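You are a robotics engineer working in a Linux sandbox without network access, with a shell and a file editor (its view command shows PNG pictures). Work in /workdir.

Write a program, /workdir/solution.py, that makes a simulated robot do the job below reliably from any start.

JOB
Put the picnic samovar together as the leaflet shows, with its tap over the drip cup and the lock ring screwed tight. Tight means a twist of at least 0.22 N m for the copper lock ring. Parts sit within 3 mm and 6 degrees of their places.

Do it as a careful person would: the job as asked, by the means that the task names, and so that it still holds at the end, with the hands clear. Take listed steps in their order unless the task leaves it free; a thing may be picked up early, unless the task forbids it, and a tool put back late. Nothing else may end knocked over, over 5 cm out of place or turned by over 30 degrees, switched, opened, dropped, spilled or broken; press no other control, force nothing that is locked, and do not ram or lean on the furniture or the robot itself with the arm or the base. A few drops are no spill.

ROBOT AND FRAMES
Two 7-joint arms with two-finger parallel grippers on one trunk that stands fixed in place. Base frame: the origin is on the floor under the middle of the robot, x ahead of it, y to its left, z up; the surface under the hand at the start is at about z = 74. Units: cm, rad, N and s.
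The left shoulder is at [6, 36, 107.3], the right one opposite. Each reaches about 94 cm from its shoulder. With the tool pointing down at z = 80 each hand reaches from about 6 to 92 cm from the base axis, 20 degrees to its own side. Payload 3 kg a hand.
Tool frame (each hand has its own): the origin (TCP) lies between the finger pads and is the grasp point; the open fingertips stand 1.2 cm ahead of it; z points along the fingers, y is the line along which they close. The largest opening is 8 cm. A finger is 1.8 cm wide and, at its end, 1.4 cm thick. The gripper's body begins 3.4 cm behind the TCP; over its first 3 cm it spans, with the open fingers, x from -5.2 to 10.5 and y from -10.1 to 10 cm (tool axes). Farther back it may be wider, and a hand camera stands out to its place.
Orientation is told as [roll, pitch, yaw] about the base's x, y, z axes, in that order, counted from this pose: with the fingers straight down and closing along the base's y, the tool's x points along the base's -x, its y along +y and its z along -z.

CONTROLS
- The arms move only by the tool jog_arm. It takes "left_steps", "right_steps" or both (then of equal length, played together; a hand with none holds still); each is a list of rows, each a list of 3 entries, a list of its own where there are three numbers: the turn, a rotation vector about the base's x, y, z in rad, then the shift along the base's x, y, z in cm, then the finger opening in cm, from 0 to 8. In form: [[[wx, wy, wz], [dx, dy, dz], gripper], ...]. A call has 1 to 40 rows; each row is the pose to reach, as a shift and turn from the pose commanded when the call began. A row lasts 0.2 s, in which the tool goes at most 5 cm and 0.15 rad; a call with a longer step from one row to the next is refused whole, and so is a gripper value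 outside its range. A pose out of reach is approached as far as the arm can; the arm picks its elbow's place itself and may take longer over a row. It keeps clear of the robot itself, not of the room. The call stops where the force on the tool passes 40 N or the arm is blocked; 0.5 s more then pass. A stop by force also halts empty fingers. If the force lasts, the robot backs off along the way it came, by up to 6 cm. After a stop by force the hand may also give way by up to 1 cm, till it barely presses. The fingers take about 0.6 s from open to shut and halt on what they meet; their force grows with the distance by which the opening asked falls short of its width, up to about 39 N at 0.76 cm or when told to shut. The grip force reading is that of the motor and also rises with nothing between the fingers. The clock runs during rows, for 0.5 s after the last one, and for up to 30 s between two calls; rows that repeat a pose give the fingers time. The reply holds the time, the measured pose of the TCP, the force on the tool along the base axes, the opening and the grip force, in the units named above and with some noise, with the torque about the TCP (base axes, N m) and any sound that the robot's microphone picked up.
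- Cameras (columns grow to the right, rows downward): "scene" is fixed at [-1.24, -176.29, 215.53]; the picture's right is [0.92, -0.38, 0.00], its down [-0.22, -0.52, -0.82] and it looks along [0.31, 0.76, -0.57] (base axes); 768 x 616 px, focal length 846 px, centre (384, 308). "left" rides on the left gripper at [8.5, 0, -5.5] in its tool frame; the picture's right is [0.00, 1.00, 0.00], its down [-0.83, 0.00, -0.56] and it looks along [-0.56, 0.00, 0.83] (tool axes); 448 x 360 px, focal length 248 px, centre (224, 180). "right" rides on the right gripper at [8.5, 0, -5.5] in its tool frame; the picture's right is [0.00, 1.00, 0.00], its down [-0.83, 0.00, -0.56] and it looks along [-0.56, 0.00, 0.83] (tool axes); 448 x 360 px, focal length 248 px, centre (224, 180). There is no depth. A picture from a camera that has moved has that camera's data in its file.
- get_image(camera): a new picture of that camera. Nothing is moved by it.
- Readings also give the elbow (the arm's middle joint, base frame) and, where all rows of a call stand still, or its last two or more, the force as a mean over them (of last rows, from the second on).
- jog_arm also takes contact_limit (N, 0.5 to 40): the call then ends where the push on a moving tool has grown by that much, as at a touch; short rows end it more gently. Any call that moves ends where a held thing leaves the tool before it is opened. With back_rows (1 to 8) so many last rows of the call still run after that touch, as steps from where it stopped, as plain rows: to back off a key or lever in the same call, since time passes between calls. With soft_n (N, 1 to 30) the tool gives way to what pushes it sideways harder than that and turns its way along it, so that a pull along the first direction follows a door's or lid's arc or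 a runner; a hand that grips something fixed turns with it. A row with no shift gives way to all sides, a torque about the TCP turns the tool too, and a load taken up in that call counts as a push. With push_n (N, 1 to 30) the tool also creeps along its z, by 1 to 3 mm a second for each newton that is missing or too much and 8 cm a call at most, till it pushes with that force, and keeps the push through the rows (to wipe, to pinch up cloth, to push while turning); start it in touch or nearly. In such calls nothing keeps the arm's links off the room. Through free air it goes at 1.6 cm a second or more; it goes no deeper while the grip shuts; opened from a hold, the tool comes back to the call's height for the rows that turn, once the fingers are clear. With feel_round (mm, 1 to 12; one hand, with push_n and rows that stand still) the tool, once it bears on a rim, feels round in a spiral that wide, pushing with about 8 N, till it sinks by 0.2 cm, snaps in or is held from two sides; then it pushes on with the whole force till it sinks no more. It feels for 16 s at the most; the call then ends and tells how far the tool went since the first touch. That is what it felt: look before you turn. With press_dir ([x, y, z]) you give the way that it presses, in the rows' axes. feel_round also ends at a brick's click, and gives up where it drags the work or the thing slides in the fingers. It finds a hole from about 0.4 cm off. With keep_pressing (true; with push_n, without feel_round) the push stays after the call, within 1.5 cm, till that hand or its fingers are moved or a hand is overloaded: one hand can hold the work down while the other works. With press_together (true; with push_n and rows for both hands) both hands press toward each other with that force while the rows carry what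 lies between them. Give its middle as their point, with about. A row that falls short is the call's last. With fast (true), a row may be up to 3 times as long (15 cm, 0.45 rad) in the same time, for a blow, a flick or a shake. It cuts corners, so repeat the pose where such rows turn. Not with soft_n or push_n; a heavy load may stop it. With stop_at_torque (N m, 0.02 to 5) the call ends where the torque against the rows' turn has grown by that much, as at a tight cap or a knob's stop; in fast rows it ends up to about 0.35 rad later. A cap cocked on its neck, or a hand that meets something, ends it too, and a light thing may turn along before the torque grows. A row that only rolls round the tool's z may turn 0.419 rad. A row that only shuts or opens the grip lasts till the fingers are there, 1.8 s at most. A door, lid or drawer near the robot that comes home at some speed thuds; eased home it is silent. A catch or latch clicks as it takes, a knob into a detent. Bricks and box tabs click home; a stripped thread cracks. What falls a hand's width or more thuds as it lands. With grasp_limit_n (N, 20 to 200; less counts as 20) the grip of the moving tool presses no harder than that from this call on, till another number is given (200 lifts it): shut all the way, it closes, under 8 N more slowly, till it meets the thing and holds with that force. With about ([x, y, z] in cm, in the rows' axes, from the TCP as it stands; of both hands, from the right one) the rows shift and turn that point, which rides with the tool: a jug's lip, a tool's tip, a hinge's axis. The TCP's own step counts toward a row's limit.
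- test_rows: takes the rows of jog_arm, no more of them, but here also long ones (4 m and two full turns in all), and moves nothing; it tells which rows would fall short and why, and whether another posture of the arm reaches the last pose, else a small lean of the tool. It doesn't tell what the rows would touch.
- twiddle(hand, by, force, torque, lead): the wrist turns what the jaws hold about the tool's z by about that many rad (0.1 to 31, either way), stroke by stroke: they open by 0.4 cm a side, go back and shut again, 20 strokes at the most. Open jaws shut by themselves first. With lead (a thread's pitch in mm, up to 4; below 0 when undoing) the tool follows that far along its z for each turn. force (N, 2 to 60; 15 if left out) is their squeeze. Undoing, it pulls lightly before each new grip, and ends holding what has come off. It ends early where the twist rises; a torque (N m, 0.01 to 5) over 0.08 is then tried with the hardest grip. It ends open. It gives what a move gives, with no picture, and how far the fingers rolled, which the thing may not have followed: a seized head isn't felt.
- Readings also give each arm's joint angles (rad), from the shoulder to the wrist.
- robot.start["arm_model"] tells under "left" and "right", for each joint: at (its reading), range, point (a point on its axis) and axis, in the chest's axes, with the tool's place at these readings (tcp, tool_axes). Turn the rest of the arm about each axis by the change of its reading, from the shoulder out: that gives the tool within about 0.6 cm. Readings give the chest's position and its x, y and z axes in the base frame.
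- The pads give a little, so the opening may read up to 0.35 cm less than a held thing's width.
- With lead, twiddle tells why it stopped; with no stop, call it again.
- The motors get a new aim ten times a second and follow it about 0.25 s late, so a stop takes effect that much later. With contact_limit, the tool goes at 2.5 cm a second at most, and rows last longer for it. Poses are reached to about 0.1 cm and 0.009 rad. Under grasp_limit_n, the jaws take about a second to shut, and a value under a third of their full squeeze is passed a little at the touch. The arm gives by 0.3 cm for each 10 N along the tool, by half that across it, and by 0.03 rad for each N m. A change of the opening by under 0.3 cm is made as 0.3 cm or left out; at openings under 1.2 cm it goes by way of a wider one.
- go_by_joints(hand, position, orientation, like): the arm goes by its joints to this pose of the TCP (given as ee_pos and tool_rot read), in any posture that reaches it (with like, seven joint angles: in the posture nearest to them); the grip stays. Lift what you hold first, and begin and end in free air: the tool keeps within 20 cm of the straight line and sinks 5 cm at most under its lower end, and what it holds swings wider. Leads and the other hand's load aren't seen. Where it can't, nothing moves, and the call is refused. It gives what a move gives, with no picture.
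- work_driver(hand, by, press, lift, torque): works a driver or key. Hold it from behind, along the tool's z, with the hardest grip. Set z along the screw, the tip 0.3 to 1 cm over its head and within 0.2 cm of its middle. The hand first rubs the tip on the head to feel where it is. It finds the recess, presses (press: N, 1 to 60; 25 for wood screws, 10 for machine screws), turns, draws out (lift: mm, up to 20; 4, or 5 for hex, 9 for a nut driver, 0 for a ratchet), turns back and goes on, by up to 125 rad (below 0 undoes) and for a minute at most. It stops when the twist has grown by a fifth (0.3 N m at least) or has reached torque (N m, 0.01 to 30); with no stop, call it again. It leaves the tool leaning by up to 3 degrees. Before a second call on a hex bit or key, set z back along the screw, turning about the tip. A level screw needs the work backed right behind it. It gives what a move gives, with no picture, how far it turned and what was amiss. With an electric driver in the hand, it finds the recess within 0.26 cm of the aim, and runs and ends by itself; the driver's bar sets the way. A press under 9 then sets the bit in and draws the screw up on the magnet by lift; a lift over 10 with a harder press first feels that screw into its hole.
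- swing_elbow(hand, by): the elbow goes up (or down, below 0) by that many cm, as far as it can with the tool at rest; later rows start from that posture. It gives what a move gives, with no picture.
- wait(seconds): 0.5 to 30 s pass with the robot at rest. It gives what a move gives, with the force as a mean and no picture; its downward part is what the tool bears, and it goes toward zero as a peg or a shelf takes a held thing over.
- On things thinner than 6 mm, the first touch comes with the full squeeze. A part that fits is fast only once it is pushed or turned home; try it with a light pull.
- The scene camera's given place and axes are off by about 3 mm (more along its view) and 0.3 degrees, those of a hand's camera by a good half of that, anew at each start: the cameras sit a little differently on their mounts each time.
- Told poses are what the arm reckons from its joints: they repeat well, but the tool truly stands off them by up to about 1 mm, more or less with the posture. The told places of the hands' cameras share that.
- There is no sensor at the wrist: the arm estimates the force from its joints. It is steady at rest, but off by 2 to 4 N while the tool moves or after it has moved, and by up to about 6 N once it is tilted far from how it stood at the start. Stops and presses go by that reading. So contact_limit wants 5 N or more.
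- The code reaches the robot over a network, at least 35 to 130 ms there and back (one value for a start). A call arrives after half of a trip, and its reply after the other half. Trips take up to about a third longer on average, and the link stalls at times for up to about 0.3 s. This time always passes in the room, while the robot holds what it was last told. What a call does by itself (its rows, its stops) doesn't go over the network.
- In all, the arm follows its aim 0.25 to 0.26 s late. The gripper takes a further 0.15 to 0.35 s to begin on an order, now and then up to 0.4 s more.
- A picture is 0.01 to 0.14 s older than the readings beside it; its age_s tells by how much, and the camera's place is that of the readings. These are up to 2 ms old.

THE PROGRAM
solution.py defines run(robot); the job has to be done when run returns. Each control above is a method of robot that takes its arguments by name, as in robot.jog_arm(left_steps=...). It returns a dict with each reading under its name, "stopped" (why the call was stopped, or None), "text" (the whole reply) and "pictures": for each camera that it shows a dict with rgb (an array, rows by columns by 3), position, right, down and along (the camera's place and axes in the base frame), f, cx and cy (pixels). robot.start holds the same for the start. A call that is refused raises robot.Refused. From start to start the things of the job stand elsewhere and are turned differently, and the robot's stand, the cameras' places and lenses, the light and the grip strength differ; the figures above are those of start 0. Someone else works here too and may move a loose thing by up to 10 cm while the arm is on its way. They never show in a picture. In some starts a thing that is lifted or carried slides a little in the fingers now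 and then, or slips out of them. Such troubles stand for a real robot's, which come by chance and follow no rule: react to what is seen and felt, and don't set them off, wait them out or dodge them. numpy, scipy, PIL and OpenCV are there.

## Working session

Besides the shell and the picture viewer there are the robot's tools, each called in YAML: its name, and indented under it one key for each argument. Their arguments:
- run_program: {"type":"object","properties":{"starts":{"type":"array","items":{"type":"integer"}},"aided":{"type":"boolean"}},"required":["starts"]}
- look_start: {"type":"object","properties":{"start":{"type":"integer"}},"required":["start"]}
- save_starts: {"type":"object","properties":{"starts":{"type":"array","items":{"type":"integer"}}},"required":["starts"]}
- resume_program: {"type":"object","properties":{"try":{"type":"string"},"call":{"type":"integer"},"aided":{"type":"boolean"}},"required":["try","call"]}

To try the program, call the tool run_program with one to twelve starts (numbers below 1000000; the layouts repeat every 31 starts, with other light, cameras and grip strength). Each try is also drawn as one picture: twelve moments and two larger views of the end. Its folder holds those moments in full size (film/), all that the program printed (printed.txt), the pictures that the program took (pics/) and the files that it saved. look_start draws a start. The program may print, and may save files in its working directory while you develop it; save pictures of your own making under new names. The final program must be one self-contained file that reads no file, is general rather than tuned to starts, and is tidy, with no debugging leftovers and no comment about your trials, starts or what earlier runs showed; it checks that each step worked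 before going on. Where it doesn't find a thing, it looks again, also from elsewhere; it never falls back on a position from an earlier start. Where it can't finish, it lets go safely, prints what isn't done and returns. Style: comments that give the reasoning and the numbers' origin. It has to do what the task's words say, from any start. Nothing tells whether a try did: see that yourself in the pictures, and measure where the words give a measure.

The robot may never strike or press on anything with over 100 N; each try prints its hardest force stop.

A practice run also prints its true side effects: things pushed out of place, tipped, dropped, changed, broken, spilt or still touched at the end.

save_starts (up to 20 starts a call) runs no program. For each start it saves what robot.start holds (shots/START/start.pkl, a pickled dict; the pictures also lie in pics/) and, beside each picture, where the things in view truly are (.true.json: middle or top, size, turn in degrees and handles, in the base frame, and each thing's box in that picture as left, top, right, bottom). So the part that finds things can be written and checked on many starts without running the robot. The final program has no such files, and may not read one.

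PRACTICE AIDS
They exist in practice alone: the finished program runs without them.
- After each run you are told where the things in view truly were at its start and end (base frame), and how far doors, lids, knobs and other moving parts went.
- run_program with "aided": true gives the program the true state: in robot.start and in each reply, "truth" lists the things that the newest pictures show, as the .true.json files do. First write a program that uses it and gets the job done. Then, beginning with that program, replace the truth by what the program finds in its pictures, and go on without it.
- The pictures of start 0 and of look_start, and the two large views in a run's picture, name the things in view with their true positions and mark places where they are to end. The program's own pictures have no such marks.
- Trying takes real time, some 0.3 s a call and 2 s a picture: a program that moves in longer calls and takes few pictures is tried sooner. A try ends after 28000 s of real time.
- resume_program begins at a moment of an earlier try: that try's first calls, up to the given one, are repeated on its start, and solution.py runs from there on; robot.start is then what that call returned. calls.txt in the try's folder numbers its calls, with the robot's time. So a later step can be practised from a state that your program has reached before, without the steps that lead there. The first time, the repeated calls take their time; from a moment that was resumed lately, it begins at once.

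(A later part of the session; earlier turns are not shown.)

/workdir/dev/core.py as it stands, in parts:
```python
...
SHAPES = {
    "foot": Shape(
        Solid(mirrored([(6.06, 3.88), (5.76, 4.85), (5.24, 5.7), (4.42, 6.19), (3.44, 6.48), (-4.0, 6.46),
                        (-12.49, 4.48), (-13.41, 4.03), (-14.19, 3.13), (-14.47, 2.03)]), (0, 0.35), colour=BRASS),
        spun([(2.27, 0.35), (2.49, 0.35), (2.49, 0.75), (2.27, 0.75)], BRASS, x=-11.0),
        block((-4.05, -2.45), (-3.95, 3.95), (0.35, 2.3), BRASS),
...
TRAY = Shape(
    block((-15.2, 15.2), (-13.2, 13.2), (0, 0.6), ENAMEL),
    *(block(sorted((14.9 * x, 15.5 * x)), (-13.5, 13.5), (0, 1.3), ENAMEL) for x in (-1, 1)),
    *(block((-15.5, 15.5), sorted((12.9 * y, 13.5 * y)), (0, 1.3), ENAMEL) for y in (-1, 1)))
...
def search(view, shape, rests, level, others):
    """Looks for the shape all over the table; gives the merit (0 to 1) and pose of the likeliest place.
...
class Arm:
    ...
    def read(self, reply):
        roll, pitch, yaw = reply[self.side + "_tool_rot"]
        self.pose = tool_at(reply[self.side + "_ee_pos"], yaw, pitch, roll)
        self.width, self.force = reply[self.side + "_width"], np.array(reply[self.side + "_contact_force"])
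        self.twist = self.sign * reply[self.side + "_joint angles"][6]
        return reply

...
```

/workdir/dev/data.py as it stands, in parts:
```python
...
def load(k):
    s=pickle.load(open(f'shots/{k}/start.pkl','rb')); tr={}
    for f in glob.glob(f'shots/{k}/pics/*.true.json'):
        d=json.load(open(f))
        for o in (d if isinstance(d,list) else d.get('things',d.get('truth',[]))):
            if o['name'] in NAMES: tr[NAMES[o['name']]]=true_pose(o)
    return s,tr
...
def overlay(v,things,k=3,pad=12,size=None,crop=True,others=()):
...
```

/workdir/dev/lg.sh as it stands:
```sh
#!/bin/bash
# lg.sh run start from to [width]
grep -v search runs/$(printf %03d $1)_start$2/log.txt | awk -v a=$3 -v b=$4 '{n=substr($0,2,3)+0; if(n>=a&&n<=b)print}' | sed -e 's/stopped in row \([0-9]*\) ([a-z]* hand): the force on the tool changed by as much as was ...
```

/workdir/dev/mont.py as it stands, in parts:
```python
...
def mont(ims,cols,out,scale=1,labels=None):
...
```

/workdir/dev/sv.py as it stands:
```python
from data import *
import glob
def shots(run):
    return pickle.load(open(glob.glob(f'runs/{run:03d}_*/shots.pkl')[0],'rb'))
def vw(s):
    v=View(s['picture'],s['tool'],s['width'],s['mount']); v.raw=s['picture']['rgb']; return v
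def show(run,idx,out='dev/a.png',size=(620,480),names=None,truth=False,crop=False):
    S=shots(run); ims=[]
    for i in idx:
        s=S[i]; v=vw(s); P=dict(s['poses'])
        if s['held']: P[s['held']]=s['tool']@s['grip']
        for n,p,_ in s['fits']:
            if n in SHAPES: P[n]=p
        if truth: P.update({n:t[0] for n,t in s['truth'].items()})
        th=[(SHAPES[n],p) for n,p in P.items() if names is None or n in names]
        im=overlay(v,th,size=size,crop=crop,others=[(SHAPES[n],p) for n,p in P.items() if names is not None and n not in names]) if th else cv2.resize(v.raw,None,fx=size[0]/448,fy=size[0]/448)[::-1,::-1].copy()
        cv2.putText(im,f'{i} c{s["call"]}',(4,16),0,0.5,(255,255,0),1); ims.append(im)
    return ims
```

```bash
cd /workdir && cat >> dev/sv.py <<'E'

def shots(run,start=None):
    return pickle.load(open(glob.glob(f'runs/{run:03d}_start{"*" if start is None else start}/shots.pkl')[0],'rb'))
E
cat > dev/t.py <<'E'
from sv import *
S=shots(16,8); _,tr=load(8); _,tr2=load(39); tr={**tr2,**tr}
ims=[]
for i,n in ((0,'trayR'),(1,'trayL')):
    v=vw(S[i]); ims.append(overlay(v,[(TRAY,tr[n])],size=(900,720),crop=True))
mont(ims,2,'dev/a.png')
E
python3 dev/t.py; python3 - <<'E'
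import json,glob
for f in glob.glob('/workdir/shots/8/pics/*scene*.true.json'):
    d=json.load(open(f)); d=d if isinstance(d,list) else d.get('things',d.get('truth'))
    for o in d:
        if 'tray' in o['name']: print(o)
E
```

```text
{'name': 'china teapot tray', 'centre': [76.4, -27.5, 74.7], 'size': [27.0, 31.0, 1.4], 'yaw': -93.0, 'tilt': 0, 'foot_top_z': [74.0, 75.4], 'box': [322, 154, 511, 267]}
```

View /workdir/dev/a.png

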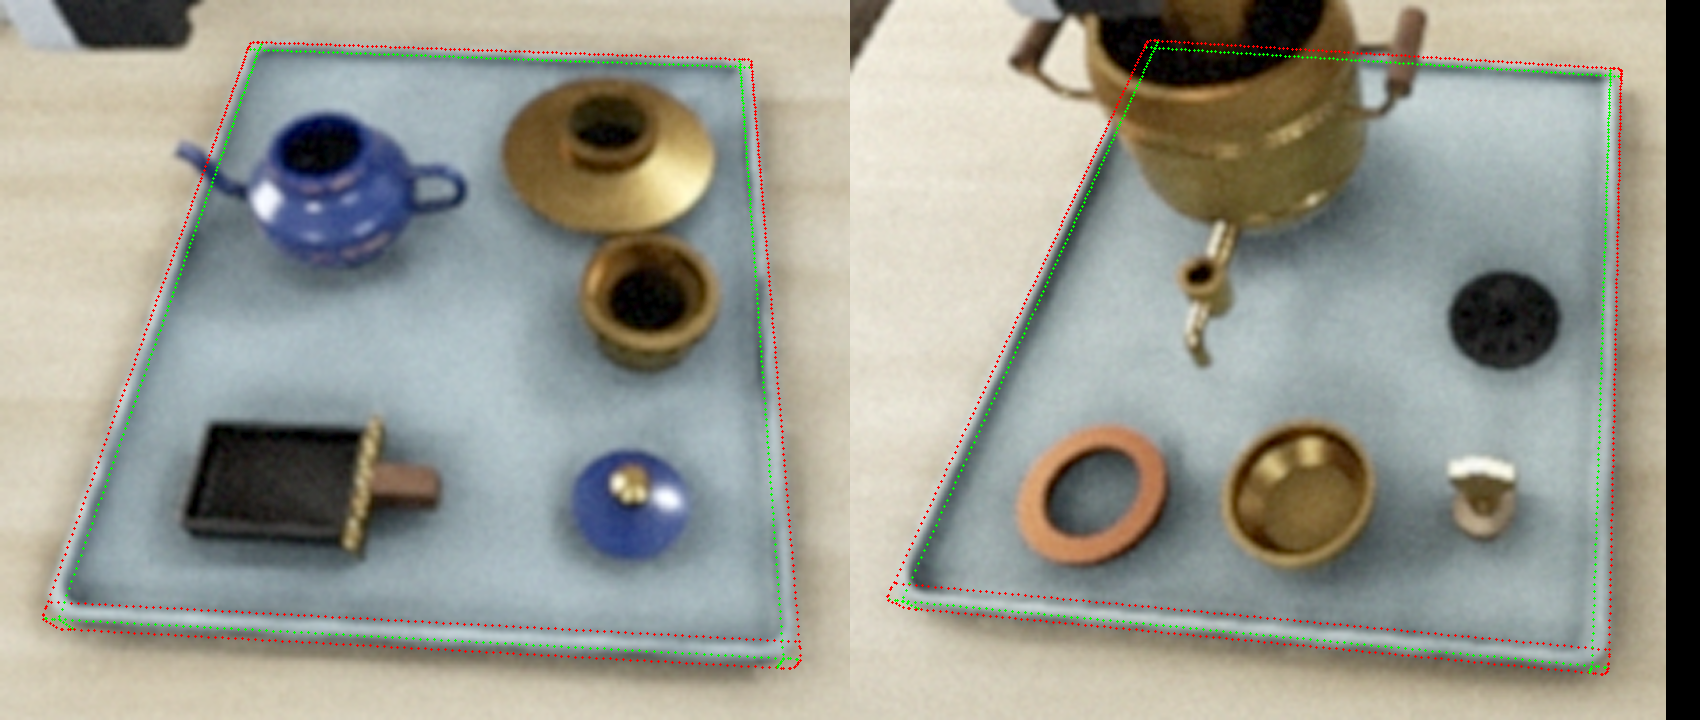

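```bash
cd /workdir && cat > dev/t.py <<'E'
from sv import *
def raw(s,k=2,box=None):
    im=s['picture']['rgb'][::-1,::-1]; im=(255*(im/255.)**0.8).astype(np.uint8)
    return cv2.resize(im,None,fx=k,fy=k,interpolation=cv2.INTER_CUBIC)
S=shots(16,1); i=[k for k,s in enumerate(S) if s['call']>89][2]; print(i,S[i]['truth'].get('grate'))
a=raw(S[i],1.6)
S=shots(16,5); i=[k for k,s in enumerate(S) if s['call']==80][0]; b=raw(S[i],1.6)
S=shots(16,7); c=raw(S[-1],1.6)
S=shots(16,9); i=[k for k,s in enumerate(S) if s['call']<=62][-1]; d=raw(S[i],1.6)
mont([a,b,c,d],2,'dev/a.png')
E
python3 dev/t.py; dev/lg.sh 16 9 55 63 200; dev/lg.sh 16 5 76 80 200;  dev/lg.sh 16 9 234 262 200 | grep -v jog_
```

```text
24 (array([[-1.  , -0.07,  0.  , 77.6 ],
       [ 0.07, -1.  ,  0.  ,  5.2 ],
       [ 0.  ,  0.  ,  1.  , 72.7 ],
       [ 0.  ,  0.  ,  0.  ,  1.  ]]), 144, 101)
[ 55 110] jog_ l 11 [46.02, 40.05, 105.06] [-0.005, 0.002, -0.002] F [0.2, 0.7, -0.6] w 7.59 0.0 
[ 56 111] jog_ l 2 [46.04, 40.0, 104.99] [0.009, 0.0, -0.002] F [-0.3, 0.3, 1.0] w 7.59 0.0 
[ 57 114] jog_ r 13 [63.61, -34.06, 99.43] [0.005, -0.199, 1.494] F [0.0, -0.6, 1.4] w 3.47 0.1 
[ 58 116] jog_ r 10 [63.54, -34.09, 82.96] [-0.004, -0.202, 1.493] F [2.1, 1.2, 1.3] w 3.47 0.0 
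[ 59 116] look 13 right
[ 59 116] fit drawer [13] s0.35 sup 0.73 sh 1.00 n263 [ 63.71 -32.4 74.69] h-5.1 t0.0 d[-0.01 -0.05 0.09] ERR [-0.03 -0.03 0.09] h-0.1 tt0
[ 59 116] GRASP drawer 
[ 60 119] jog_ r 10 {cl8} [63.59, -34.12, 78.64] [-0.004, -0.204, 1.484] F [-0.2, -0.1, 0.7] w 3.47 0.0 
[ 61 119] look 14 right
[ 61 119] fit drawer [14] s0.1 sup 0.33 sh 0.87 n227 [ 63.49 -32.51 74.26] h-5.6 t0.0 d[-0.22 -0.11 -0.34] ERR [-3.48 4.65 -0.34] h1.4 tt0
[ 62 121] jog_ r 7 {cl8} [63.44, -34.25, 77.76] [-0.002, -0.197, 1.475] F [-0.2, -0.4, 1.9] w 3.47 0.0 TOUCH 5; the commanded pose now lies on the row's line, as far along as t 
[ 62 121] MISHAP in grasp the fingers met something over the drawer
[ 62 121] SURVEY drawer
[ 63 123] jog_ r 7 [63.43, -34.24, 98.73] [-0.002, -0.197, 1.475] F [0.0, 1.0, 0.1] w 3.47 0.1 
[ 76 137] jog_ l 2 [75.43, -2.22, 83.33] [0.002, -0.103, -0.372] F [-3.4, 1.5, 1.2] w 1.11 34.7 
[ 77 140] jog_ l 11 {cl6} [75.5, -2.21, 81.53] [-0.002, -0.11, -0.371] F [-1.7, 1.3, 1.7] w 1.11 34.6 TOUCH 11; the commanded pose now lies on the row's line, as far along as t 
[ 77 140] LET_GO left 
[ 78 141] jog_ l 3 [75.51, -2.21, 81.54] [-0.002, -0.11, -0.371] F [-1.8, 1.3, 1.7] w 2.31 0.1 
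[ 79 143] jog_ l 5 [75.46, -2.12, 86.7] [-0.002, -0.11, -0.371] F [-1.4, -1.0, 1.0] w 2.31 0.1 
[ 80 143] look 20 left
[ 80 143] fit foot [20] s0.1 sup 0.74 sh 0.64 n543 [75.38 -2.16 73.9 ] h-6.2 t0.0 d[ 0.02 -0.02 -0.1 ] ERR [ 0.14 0.05 -0.1 ] h0.8 tt0
[ 80 143] fit grate [20] s0.15 sup 0.37 sh 0.66 n99 [75.34 -2.13 78.69] h-36.2 t0.3 d[-0.05 0.03 0.09] ERR [-0.06 0.07 0.09] h0.0 tt0
[ 80 143] MISHAP in misfit the grate is not to be seen in its seat
[ 80 143] SURVEY grate
[234 470] look 57 left
[234 470] fit foot [57] s0.1 sup 0.66 sh 0.51 n492 [75.54 0.23 73.78] h-15.9 t0.0 d[-0.17 0.13 -0.22] ERR [ 0.13 -0.02 -0.22] h0.1 tt0
[234 470] fit tank [57] s0.15 sup 0.52 sh 0.65 n586 [75.39 0.14 79.08] h-16.6 t1.0 d[-0.15 -0.09 -0.12] ERR [-0.17 0.03 -0.12] h-0.6 tt0
[234 470] MISFIT tank 0.21 tilt 1.0 askew 0.7
[234 470] SQUARE_KEY
[234 470] PLAN key cost 5.5 left grasp [-0.16 -0.44 -0.2 ] spin 0.00 {}
[237 473] look 58 left
[237 473] fit tank [58] s0.1 sup 0.56 sh 0.68 n586 [75.51 0.1 79.11] h-16.5 t0.0 d[ 0.11 -0.04 -0.09] ERR [-0.05 -0.01 -0.09] h-0.5 tt0
[237 473] fit key [58] s0.15 sup 0.56 sh 0.80 n72 [67.34 2.54 81.76] h-11.0 t0.4 d[-0.01 0.03 -0.04] ERR [-0.16 0.04 -0.04] h-9.0 tt0
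[237 473] MISFIT key 0.05 tilt 0.4 askew 5.5
[237 473] PLAN key cost 5.2 left grasp [-0.11 -0.44 -0.2 ] spin 0.00 {}
[241 476] look 59 left
[241 476] fit key [59] s0.35 sup 0.59 sh 0.82 n78 [67.29 2.58 81.79] h-9.4 t0.0 d[-0.05 0.04 -0.01] ERR [-0.21 0.08 -0.01] h-7.4 tt0
[241 476] GRASP key 
[243 479] look 60 left
[243 479] fit key [60] s0.1 sup 0.70 sh 0.80 n74 [67.35 2.55 81.78] h-9.1 t0.0 d[ 0.06 -0.03 -0.02] ERR [-0.15 0.05 -0.02] h-7.1 tt0
[245 481] look 61 left
[245 481] fit key [61] s0.1 sup 0.70 sh 0.78 n67 [67.48 2.49 81.71] h-9.0 t0.0 d[ 0.13 -0.06 -0.09] ERR [-0.02 -0.01 -0.09] h-7.0 tt0
[245 481] watch pot:0.43/0.3 foot:0.36/0.6
[248 486] LET_GO left 
[251 490] look 62 left
[251 490] fit tank [62] s0.1 sup 0.52 sh 0.63 n501 [75.59 0.05 79.08] h-16.5 t0.0 d[-0.03 0.12 -0.12] ERR [ 0.03 -0.06 -0.12] h-0.5 tt0
[251 490] fit key [62] s0.15 sup 0.72 sh 0.80 n73 [67.38 2.52 81.78] h-14.3 t0.3 d[-0.05 0.05 -0.02] ERR [-0.12 0.02 -0.02] h-5.3 tt0
[251 490] MISFIT key 0.07 tilt 0.3 askew 2.2
[251 490] PLAN crown cost 0.8 right grasp [-0. -0.1 0. ] spin 0.79 {}
[257 499] look 63 right
[257 499] fit crown [63] s0.35 sup 0.67 sh 1.00 n311 [ 71.18 -43.78 74.59] h-0.0 t0.0 d[-0.01 -0.04 -0.01] ERR [-0.02 0.02 -0.01] h0.0 tt0
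[257 499] GRASP crown 
[259 502] look 64 right
[259 502] fit crown [64] s0.1 sup 0.71 sh 1.00 n301 [ 71.17 -43.81 74.61] h0.0 t0.0 d[-0.01 -0.03 0.01] ERR [-0.03 -0.01 0.01] h0.0 tt0
[261 504] look 65 right
[261 504] fit crown [65] s0.1 sup 0.81 sh 1.00 n273 [ 71.16 -43.81 74.6 ] h-0.0 t0.0 d[-0. 0.01 0. ] ERR [-0.04 -0.01 0. ] h0.0 tt0
[261 504] watch crown:0.81/1.0 cover:0.97/0.5
```

View /workdir/dev/a.png

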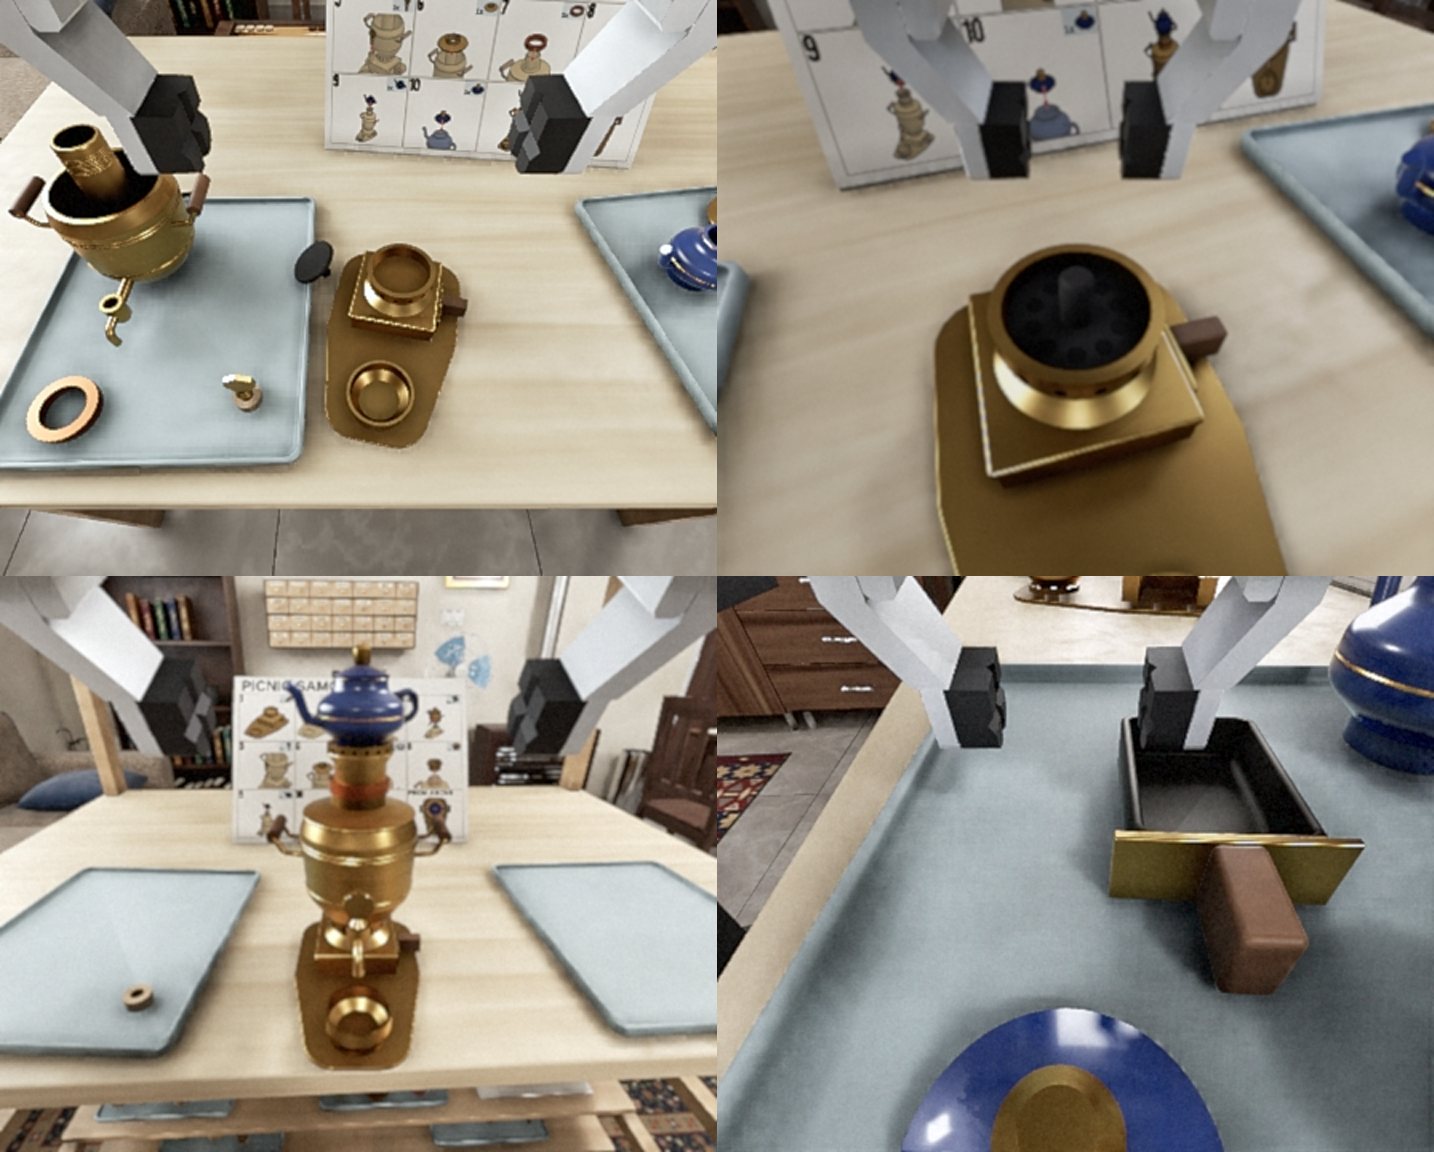

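```bash
cd /workdir && for k in 2 6 7 8 9 10 11; do echo -n "$k: "; grep "fit key" runs/016_start$k/log.txt | grep ERR | sed -e 's/.*fit key\(\*\?\) \[\([0-9, ]*\)\] s\([0-9.]*\).*ERR.*\] h\(.*\) tt\(.*\)/\1[\2]\4,t\5/' | tr -d ' ' | tr '\n' ' '; echo; done
cat > dev/t.py <<'E'
from sv import *
ims=[]
for st,idx in ((9,(58,60,61,62)),(11,(-14,-13,-12,-11))):
  S=shots(16,st)
  if st==11: idx=[i for i,s in enumerate(S) if any(f[0]=='key' for f in s['fits'])][-5:-1]
  for i in idx:
    s=S[i]; v=vw(s); p=[f[1] for f in s['fits'] if f[0]=='key'][-1]
    ims.append(overlay(v,[(SHAPES['key'],p)],size=(400,480),pad=14,others=[(SHAPES['tank'],s['poses']['tank'])]))
mont(ims,4,'dev/a.png')
E
python3 dev/t.py
```

```text
2: [0,1,2]-179.7,t0 [0,1,2]179.0,t0 [31]180.0,t0 [32]-179.6,t0 [33]-179.4,t0 *[34]-179.6,t1 *[34]179.8,t1 *[35]179.7,t1 *[35]179.8,t1 [36]-179.0,t0 [59]-177.1,t0 
6: [0,1,2]2.1,t0 [0,1,2]179.8,t0 [31]-179.6,t0 [32]-179.5,t0 [33]-179.2,t0 *[34]179.9,t1 *[34]-180.0,t1 *[35]-179.9,t0 *[35]-179.8,t0 [36]-178.5,t0 [53]-179.7,t0 
7: [0,1,2]-1.7,t0 [0,1,2]-2.7,t0 [10,11,12]-2.2,t0 [37]0.0,t0 [38]-0.0,t0 [39]0.1,t0 *[40]0.2,t2 *[40]-0.3,t2 *[41]-0.1,t0 *[41]0.4,t0 [42]-1.9,t0 [60]2.1,t0 
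8: [0,1,2]179.7,t0 [0,1,2]-106.3,t0 [33]-178.6,t0 [34]-178.4,t0 [35]-178.4,t0 [36,37,38]179.6,t0 [39]-179.2,t0 [40]-178.7,t0 [41]-178.8,t0 [42,43,44]179.2,t0 [45]-179.2,t0 [46]-178.8,t0 [47]-178.8,t0 [48,49,50]179.9,t0 [51]-178.6,t0 [52]-178.1,t0 [53]-178.1,t0 [54,55,56]179.6,t0 [57]-178.9,t0 [58]-178.6,t0 [59]-178.7,t0 [60,61,62]179.1,t0 [63]-179.1,t0 [64]-178.9,t0 [65]-179.0,t0 *[66]-179.1,t0 *[66]-179.4,t0 *[67]-179.7,t0 *[67]179.8,t0 [68]178.1,t0 
9: [0,1,2]-0.7,t0 [0,1,2]-1.1,t0 [15,16,17]-1.4,t0 [36]-0.4,t0 [37]-0.2,t0 [38]-0.1,t0 *[39]0.9,t2 *[39]-0.4,t2 *[40]-0.4,t1 *[40]-1.1,t1 [41]-0.1,t0 [58]-9.0,t0 [59]-7.4,t0 [60]-7.1,t0 [61]-7.0,t0 [62]-5.3,t0 
10: [0,1,2]-1.0,t0 [0,1,2]-1.5,t0 [6,7,8]-1.9,t0 [37]0.3,t0 [38]0.6,t0 [39]0.6,t0 *[40]1.4,t2 *[40]1.1,t2 *[41]1.3,t1 *[41]1.5,t1 [42]-0.0,t0 [65]2.6,t0 [66]2.1,t0 [67]2.0,t0 [68]2.2,t0 [69]-1.1,t0 [70]0.3,t0 [71]0.0,t0 [72]0.1,t0 [73]1.0,t0 
11: [0,1,2]178.9,t0 [0,1,2]-1.8,t0 [31]0.1,t0 [32]0.6,t0 [33]0.5,t0 *[34]0.8,t1 *[34]0.2,t1 *[35]0.9,t0 *[35]-0.6,t0 [36]1.1,t0 [60]-1.2,t0 [61]0.3,t0 [62]-0.1,t0 [63]-0.3,t0 [64]-2.0,t0 
```

View /workdir/dev/a.png

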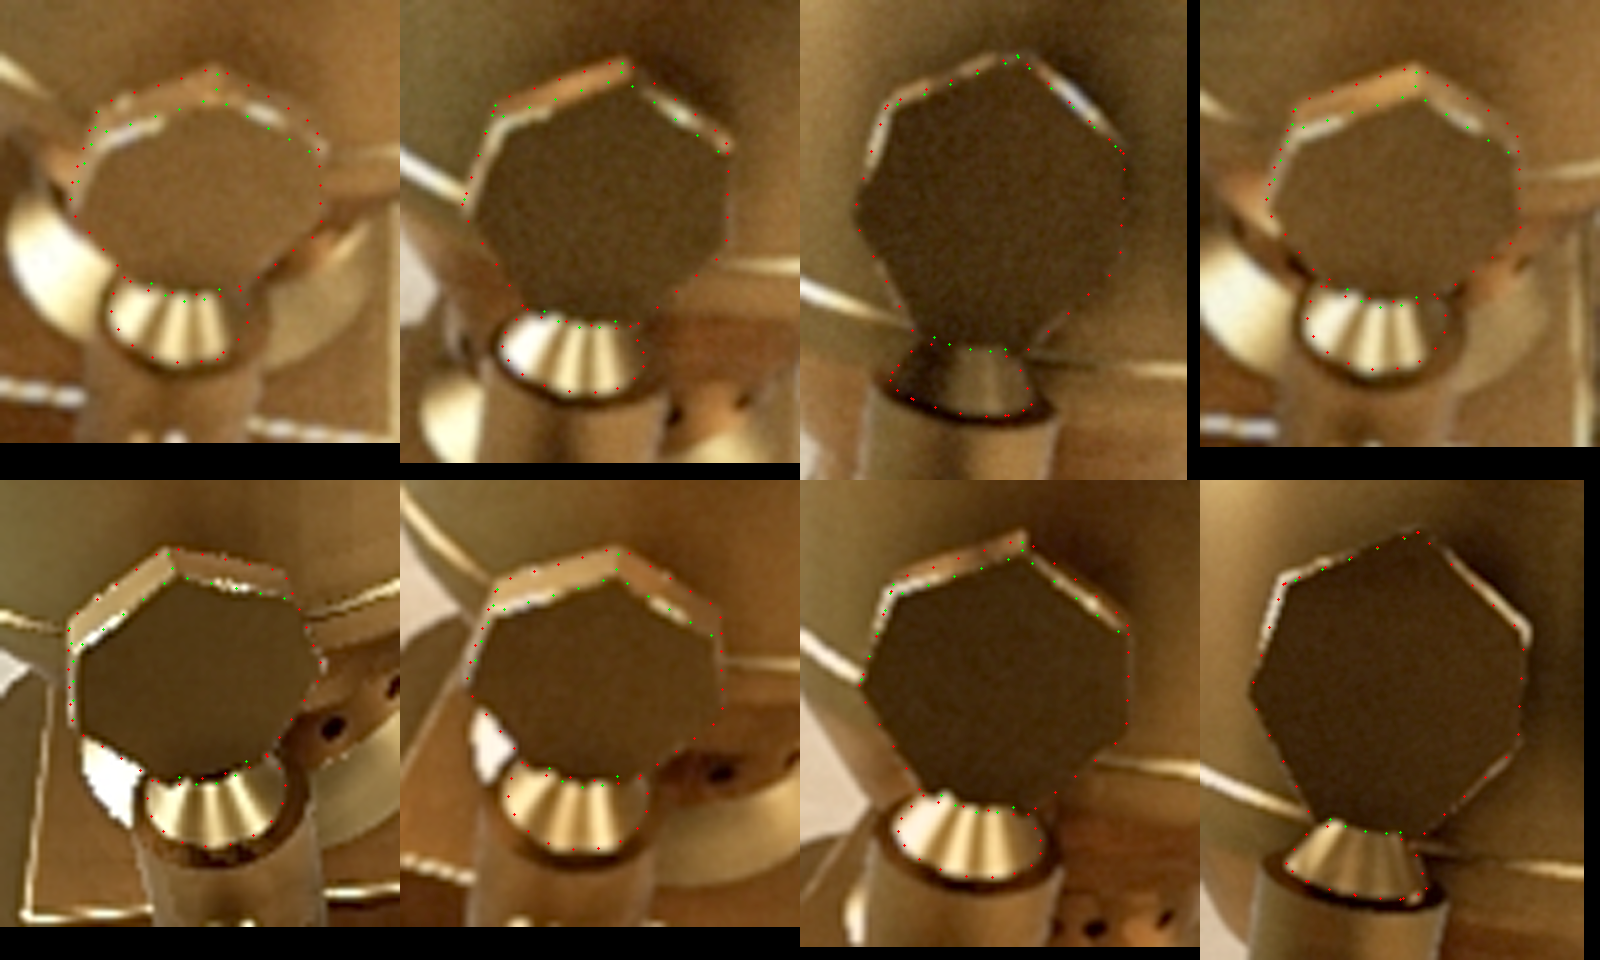

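```bash
cd /workdir && for n in tank pot lid crown; do for k in 6 7 9; do awk -v n="GRASP $n" '$0~n{f=1} f&&/jog_/{print} /LET_GO/{if(f)exit}' runs/016_start$k/log.txt | sed -e 's/.*F \[[^,]*,[^,]*, \([^]]*\)\].*/\1/' | tr '\n' ' '; echo " $n"; done; done; grep -rh -A6 "test_rows" runs/00[2-9]*/printed.txt runs/01[0-3]*/printed.txt | head -20; grep -n "test_rows" dev/*.py | head; cat runs/00[2-9]*/printed.txt | grep -i "short\|reach" | cut -c1-300 | head -8
```

```text
-0.5 -1.9 -1.5 -7.2 -6.3 -6.5 -3.1 -6.7 -3.3 -5.7  tank
0.7 1.3 1.3 -5.5 -4.7 -5.7 -6.4 -2.4 -6.8 -5.1  tank
0.3 -0.1 -0.4 -6.0 -5.6 -5.7 -3.2 -4.3 -2.7 -3.0  tank
1.3 0.8 0.4 -1.7 -0.6 -0.5 -0.5 1.6 1.0 1.9  pot
-0.2 -0.5 -1.2 -3.1 -2.9 -3.5 -3.1 -1.1 -1.0 0.9  pot
0.3 -0.2 0.0 -0.4 -0.8 -1.5 -0.7 -1.7 -1.2 -0.5  pot
0.4 2.9 2.7 -1.1 0.2 0.2 0.3 -0.1 -0.1 1.4  lid
0.2 1.0 0.9 -1.8 -4.3 -1.9 -1.9 -1.8 -1.4 0.1 -0.1 -3.0 -2.1 -1.7 0.7  lid
0.3 1.1 1.2 -0.6 -2.0 -1.7 -1.3 -0.7 -1.6 2.6  lid
1.4 1.7 0.8 -1.5 0.2 1.2 1.1 0.7 0.5 2.4  crown
-0.1 0.2 -0.1 -3.6 -2.5 -2.0 -1.0 -0.9 0.2 0.4  crown
-0.2 2.0 1.9 -1.4 -0.5 0.0 -0.6 1.7 0.9 1.1  crown
SHORT time: 6.8
SHORT time: 7.6
SHORT time: 9.2
SHORT time: 10.0
SHORT time: 25.5
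SHORT time: 26.4
SHORT time: 27.6
SHORT time: 28.6
```

```bash
cd /workdir && cat > dev/t.py <<'E'
from sv import *
s=load(0)[0]
for h in ('left','right'):
    m=s['arm_model'][h]
    for k,v in m.items(): print(h,k,np.round(np.array(v,float),2).tolist() if not isinstance(v,str) else v)
E
python3 dev/t.py; cat dev/exp_lib.py | head -40
```

```text
left at [0.13, 0.08, 0.08, 2.17, -0.01, 0.89, 0.22]
left range [[-2.86, 2.86], [-1.73, 1.73], [-2.86, 2.86], [0.1, 3.04], [-2.86, 2.86], [-0.58, 3.12], [-3.65, 2.08]]
left point [[6.0, 36.0, 0.0], [6.0, 36.0, 0.0], [8.5, 35.67, 31.5], [16.54, 33.92, 30.84], [50.82, 26.35, 13.23], [50.82, 26.35, 13.23], [59.4, 24.44, 2.52]]
left axis [[0.0, 0.0, -1.0], [0.13, 0.99, 0.0], [-0.08, 0.01, -1.0], [0.21, 0.98, -0.01], [-0.76, 0.17, 0.63], [0.22, 0.98, 0.0], [0.0, -0.0, 1.0]]
left slides [0.0, 0.0, 0.0, 0.0, 0.0, 0.0, 0.0]
left tcp [59.4, 24.44, -7.48]
left tool_axes [[-1.0, 0.0, 0.0], [0.0, 1.0, 0.0], [-0.0, 0.0, -1.0]]
right at [0.19, 0.03, 0.08, 2.14, -0.01, 0.97, 0.28]
right range [[-2.86, 2.86], [-1.73, 1.73], [-2.86, 2.86], [0.1, 3.04], [-2.86, 2.86], [-0.58, 3.12], [-3.65, 2.08]]
right point [[6.0, -36.0, 0.0], [6.0, -36.0, 0.0], [6.92, -35.82, 31.59], [14.86, -33.57, 31.34], [49.81, -23.64, 16.45], [49.81, -23.64, 16.45], [58.31, -21.24, 5.77]]
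right axis [[0.0, 0.0, 1.0], [-0.19, 0.98, 0.0], [0.03, 0.01, 1.0], [-0.27, 0.96, 0.0], [0.79, 0.23, -0.57], [-0.28, 0.96, -0.01], [0.0, -0.0, -1.0]]
right slides [0.0, 0.0, 0.0, 0.0, 0.0, 0.0, 0.0]
right tcp [58.35, -21.28, -4.23]
right tool_axes [[-1.0, -0.0, -0.0], [-0.0, 1.0, -0.0], [0.0, -0.0, -1.0]]
import pickle
np.set_printoptions(suppress=True,precision=2,linewidth=200)
def tool(at,yaw=0,pitch=0,roll=0): return frame(at,Rotation.from_euler('xyz',[roll,pitch,yaw]).as_matrix()@TOOL_DOWN)
SHOTS=[]
class Arm:
    def __init__(s,robot,side):
        s.r,s.side=robot,side; s.take(robot.start); s.g=8.0 if s.width>7.8 else 0
    def take(s,r):
        s.last=r; h=s.side; a=r[h+'_tool_rot']; s.pose=tool(r[h+'_ee_pos'],a[2],a[1],a[0]); s.force=np.array(r[h+'_contact_force']); s.width=r[h+'_width']; return r
    def log(s,tag,r):
        h=s.side
        print(f"{tag:10s}",h[0],r['time'],r[h+'_ee_pos'],r[h+'_tool_rot'],'F',r[h+'_contact_force'],'T',r[h+'_torque'],'w',r[h+'_width'],r[h+'_gripper_force'],r['stopped'] or '',[l for l in r['text'].split('\n') if not l.startswith(('left','right','chest','time'))] or '')
    def go(s,*poses,g=None,v=4.0,w=0.13,hold=0,tag='',**kw):
        s.g=s.g if g is None else g; path=[]; a=s.pose
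        for b in poses:
            d=b[:3,3]-a[:3,3]; rv=turn_vector(b[:3,:3]@a[:3,:3].T); n=max(1,int(np.ceil(max(np.linalg.norm(d)/v,np.linalg.norm(rv)/w))))
            path+=[frame(a[:3,3]+d*k/n,turn(rv*k/n)@a[:3,:3]) for k in range(1,n+1)]; a=b
        path+=[a]*hold
        for k in range(0,len(path),40):
            rows=[[turn_vector(p[:3,:3]@s.pose[:3,:3].T).tolist(),(p[:3,3]-s.pose[:3,3]).tolist(),s.g] for p in path[k:k+40]]
            r=s.take(s.r.jog_arm(**{s.side+'_steps':rows},**kw))
            if r['stopped']: break
        s.log(tag,r); return r
    def grip(s,g,**kw): return s.go(s.pose,g=g,hold=2,tag='grip',**kw)
    def by(s,d,**kw): return s.go(shifted(s.pose,d),**kw)
    def over(s,p,z,**kw):
        a=s.pose.copy(); a[2,3]=max(z,a[2,3]); b=p.copy(); b[2,3]=max(z,p[2,3]); return s.go(a,b,p,**kw)
    def shot(s,tag='',cam=None,names=()):
        cam=cam or s.side; r=s.r.get_image(camera=cam); SHOTS.append(dict(r['pictures'][cam],tag=tag,cam=cam,truth=r.get('truth'),tool=s.pose.copy(),width=s.width)); pickle.dump(SHOTS,open('shots.pkl','wb'))
        for o in r.get('truth') or []:
            if any(n in o['name'] for n in names): print('   TRUE',o['name'],o['centre'],o['yaw'],o['tilt'],o['foot_top_z'])
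```

```bash
cd /workdir && grep -l "SHORT" runs/*/printed.txt; cp solution.py dev/solution_keep.py; cat > solution.py <<'E'
import numpy as np
def run(robot):
    for rows in ([[[0,0,0],[0,0,-5],8],[[0,0.8,0],[5,0,-15],8]],
                 [[[0,0,0],[0,0,-5],8],[[0,0,0],[60,0,-15],8],[[0,0,0],[0,0,0],8]],
                 [[[0,0,1.5],[0,0,-5],8],[[0,0,3.0],[0,0,-5],8]]):
        r=robot.test_rows(left_steps=rows)
        print({k:v for k,v in r.items() if not k.startswith(('left','right','chest','pictures'))})
E
```

```text
runs/004_start0/printed.txt
runs/005_start0/printed.txt
```

run_program:
  starts: [0]
  aided: true

```text
start 0: the program ran to its end; ended at 0 s after 3 calls; force stops 0; side effects: none; picture: runs/017_start0/film.png
truly, at the start (base frame, cm): samovar foot middle [72.1, 0.0, 77.0], turned -93.0 degrees; ash drawer middle [63.3, -31.0, 75.6], turned -87.0 degrees; samovar tank middle [77.9, 32.2, 82.5], turned -91.0 degrees; iron grate middle [73.6, 19.8, 76.0], turned -91.0 degrees; samovar ring lid middle [82.3, -40.5, 75.9], turned -87.0 degrees; tap key middle [64.6, 20.0, 77.2], turned -91.0 degrees; brass drip cup middle [64.2, 27.0, 75.9], turned -91.0 degrees; samovar crown middle [72.4, -43.0, 76.1], turned -87.0 degrees; blue china cover middle [63.9, -43.0, 76.1], turned -87.0 degrees; blue china pot middle [76.1, -28.6, 77.5], turned -87.0 degrees; copper lock ring middle [64.1, 35.5, 75.2], turned -91.0 degrees; samovar tank tray middle [74.7, 28.3, 74.9], turned -91.0 degrees; china teapot tray middle [73.5, -35.0, 74.7], turned -87.0 degrees
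truly, at the end (base frame, cm): samovar foot middle [72.1, 0.0, 77.0], turned -93.0 degrees; ash drawer middle [63.3, -31.0, 75.6], turned -87.0 degrees; samovar tank middle [77.9, 32.2, 82.5], turned -91.0 degrees; iron grate middle [73.6, 19.8, 76.0], turned -91.0 degrees; samovar ring lid middle [82.3, -40.5, 75.9], turned -87.0 degrees; tap key middle [64.6, 20.0, 77.2], turned -91.0 degrees; brass drip cup middle [64.2, 27.0, 75.9], turned -91.0 degrees; samovar crown middle [72.4, -43.0, 76.1], turned -87.0 degrees; blue china cover middle [63.9, -43.0, 76.1], turned -87.0 degrees; blue china pot middle [76.1, -28.6, 77.5], turned -87.0 degrees; copper lock ring middle [64.1, 35.5, 75.2], turned -91.0 degrees; samovar tank tray middle [74.7, 28.3, 74.9], turned -91.0 degrees; china teapot tray middle [73.5, -35.0, 74.7], turned -87.0 degrees
8.6, 77.5], 'size': [12.7, 7.4, 5.9], 'yaw': -87.0, 'tilt': 0, 'foot_top_z': [74.6, 80.5]}, {'name': 'copper lock ring', 'centre': [64.1, 35.5, 75.2], 'size': [5.6, 5.6, 1.2], 'yaw': -91.0, 'tilt': 0, 'foot_top_z': [74.6, 75.8]}, {'name': 'samovar tank tray', 'centre': [74.7, 28.3, 74.9], 'size': [27.0, 31.0, 1.8], 'yaw': -91.0, 'tilt': 0, 'foot_top_z': [74.0, 75.8]}, {'name': 'china teapot tray', 'centre': [73.5, -35.0, 74.7], 'size': [27.0, 31.0, 1.4], 'yaw': -87.0, 'tilt': 0, 'foot_top_z': [74.0, 75.4]}]}
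{'stopped': None, 'text': 'left hand would fall short: row 2 (row 2: joint 2, 7 at its end (1 is at the shoulder); short by 0.1 cm and 0.332 rad; another posture of the arm reaches the last pose)', 'truth': [{'name': 'samovar foot', 'centre': [72.1, 0.0, 77.0], 'size': [13.0, 20.5, 6.0], 'yaw': -93.0, 'tilt': 0, 'foot_top_z': [74.0, 80.0]}, {'name': 'ash drawer', 'centre': [63.3, -31.0, 75.6], 'size': [9.5, 5.4, 2.0], 'yaw': -87.0, 'tilt': 0, 'foot_top_z': [74.6, 76.6]}, {'name': 'samovar tank', 'centre': [77.9, 32.2, 82.5], 'size': [16.9, 17.0, 15.8], 'yaw': -91.0, 'tilt': 0, 'foot_top_z': [74.6, 90.4]}, {'name': 'iron grate', 'centre': [73.6, 19.8, 76.0], 'size': [5.2, 5.2, 2.8], 'yaw': -91.0, 'tilt': 0, 'foot_top_z': [74.6, 77.4]}, {'name': 'samovar ring lid', 'centre': [82.3, -40.5, 75.9], 'size': [10.4, 10.4, 2.6], 'yaw': -87.0, 'tilt': 0, 'foot_top_z': [74.6, 77.2]}, {'name': 'tap key', 'centre': [64.6, 20.0, 77.2], 'size': [2.6, 1.5, 5.2], 'yaw': -91.0, 'tilt': 0, 'foot_top_z': [74.6, 79.8]}, {'name': 'brass drip cup', 'centre': [64.2, 27.0, 75.9], 'size': [5.7, 5.7, 2.6], 'yaw': -91.0, 'tilt': 0, 'foot_top_z': [74.6, 77.2]}, {'name': 'samovar crown', 'centre': [72.4, -43.0, 76.1], 'size': [5.8, 5.8, 3.1], 'yaw': -87.0, 'tilt': 0, 'foot_top_z': [74.6, 77.7]}, {'name': 'blue china cover', 'centre': [63.9, -43.0, 76.1], 'size': [4.5, 4.5, 3.0], 'yaw': -87.0, 'tilt': 0, 'foot_top_z': [74.6, 77.6]}, {'name': 'blue china pot', 'centre': [76.1, -28.6, 77.5], 'size': [12.7, 7.4, 5.9], 'yaw': -87.0, 'tilt': 0, 'foot_top_z': [74.6, 80.5]}, {'name': 'copper lock ring', 'centre': [64.1, 35.5, 75.2], 'size': [5.6, 5.6, 1.2], 'yaw': -91.0, 'tilt': 0, 'foot_top_z': [74.6, 75.8]}, {'name': 'samovar tank tray', 'centre': [74.7, 28.3, 74.9], 'size': [27.0, 31.0, 1.8], 'yaw': -91.0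, 'tilt': 0, 'foot_top_z': [74.0, 75.8]}, {'name': 'china teapot tray', 'centre': [73.5, -35.0, 74.7], 'size': [27.0, 31.0, 1.4], 'yaw': -87.0, 'tilt': 0, 'foot_top_z': [74.0, 75.4]}]}
```

```bash
cd /workdir && cut -c1-260 runs/017_start0/printed.txt; cp dev/solution_keep.py solution.py
```

```text
{'stopped': None, 'text': 'every row is in reach', 'every row is in reach': '', 'truth': [{'name': 'samovar foot', 'centre': [72.1, 0.0, 77.0], 'size': [13.0, 20.5, 6.0], 'yaw': -93.0, 'tilt': 0, 'foot_top_z': [74.0, 80.0]}, {'name': 'ash drawer', 'centre': [6
{'stopped': None, 'text': 'left hand would fall short: row 2, 3 (row 2: the arm is stretched; short by 34.1 cm and 0.0 rad; another posture of the arm reaches the last pose)', 'truth': [{'name': 'samovar foot', 'centre': [72.1, 0.0, 77.0], 'size': [13.0, 20.5,
{'stopped': None, 'text': 'left hand would fall short: row 2 (row 2: joint 2, 7 at its end (1 is at the shoulder); short by 0.1 cm and 0.332 rad; another posture of the arm reaches the last pose)', 'truth': [{'name': 'samovar foot', 'centre': [72.1, 0.0, 77.0]
```

```bash
cd /workdir && python3 - <<'E'
import re,glob,collections
R=collections.defaultdict(list)
for f in sorted(glob.glob('runs/01[456]*/log.txt')):
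    L=open(f).read().split('\n')
    for i,l in enumerate(L):
        m=re.search(r'GRASP (\w+)',l)
        if m and '_start8' not in f:
            n=m[1]; pre=[x for x in L[max(0,i-5):i] if f'fit {n} ' in x]; post=[x for x in L[i+1:i+8] if f'fit {n} ' in x][:2]
            g=lambda x: float(re.search(r'sup ([\d.]+)',x)[1])
            if pre: R[n].append((g(pre[0]),*map(g,post)))
for n,v in R.items(): print(n,' '.join('/'.join(f'{int(100*x)}' for x in t) for t in v))
E
grep -h "REVIEW" -A12 runs/016*/log.txt | grep watch
```

```text
foot 67/70/65 77/74/69 74/72/70 70/71/73 75/69/66 77/72/69 69/69/62 79/75/70 70/64/63 75/69/71
cup 90/89/92 94/94/93 92/87/85 94/95/93 87/88/86 85/92/87 89/88/93 94/94/94 90/89/92 82/83/84
drawer 73/76/77 75/75/71 73/75/77 78/84/79 76/73/77 69/74/79 70/74/80 75/77/79 73/33 81/75/78
grate 74/65/60 75/70/56 77/76/65 78/68/60 67/74/56 68/69/54 78/71/65 75/66/55 65/61/56
tank 65/67/69 66/68/73 65/66/69 70/70/71 62/63/66 60/60/61
key 75/74/79 74/76/72 75/67/75 79/72/80 71/72/76 72/69/77 72/72/79 78/72/78 69/68/85 59/70/70
lid 80/89/92 83/82/83 81/84/87 80/86/88 82/87/93 89/86/92 80/83/91
ring 73/76/71 77/72/67 80/73/70 79/76/73 92/73/80 73/67/69
crown 66/72/78 67/68/73 63/71/80 69/70/74 68/75/82 67/71/81
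pot 65/67/68 62/65/64 64/65/63 65/66/67 68/68/70 64/68/66
cover 81/84/77 86/74/71 82/77/68 78/77/74 81/83/83 83/81/77
[366   705]     watch foot:0.55/0.7 cup:0.58/1.0 drawer:0.49/0.3 tank:0.51/0.6 key:0.58/0.8 lid:0.60/0.6 ring:0.46/0.6 crown:0.50/0.8 pot:0.40/0.8 cover:0.51/0.8
[337   623]     watch foot:0.58/0.7 cup:0.65/1.0 drawer:0.44/0.4 tank:0.57/0.6 key:0.65/0.8 lid:0.61/0.6 ring:0.34/0.6 crown:0.57/0.8 pot:0.44/0.8 cover:0.55/0.9
[306   566]     watch foot:0.51/0.7 cup:0.54/1.0 drawer:0.47/0.2 tank:0.52/0.6 key:0.54/0.8 lid:0.61/0.6 ring:0.37/0.6 crown:0.54/0.7 pot:0.48/0.8 cover:0.43/0.8
[282   522]     watch foot:0.59/0.7 cup:0.58/1.0 tank:0.54/0.6 key:0.56/0.8 lid:0.75/0.5 ring:0.38/0.5 crown:0.58/0.8 pot:0.42/0.8 cover:0.58/0.8
[310   592]     watch foot:0.50/0.7 cup:0.50/1.0 drawer:0.51/0.3 tank:0.45/0.6 key:0.48/0.8 lid:0.49/0.6 ring:0.19/0.6
[319   583]     watch foot:0.45/0.7 cup:0.46/1.0 drawer:0.53/0.2 tank:0.43/0.6 key:0.59/0.8 lid:0.55/0.5 ring:0.40/0.6 crown:0.44/0.8 pot:0.29/0.8 cover:0.46/0.8
```

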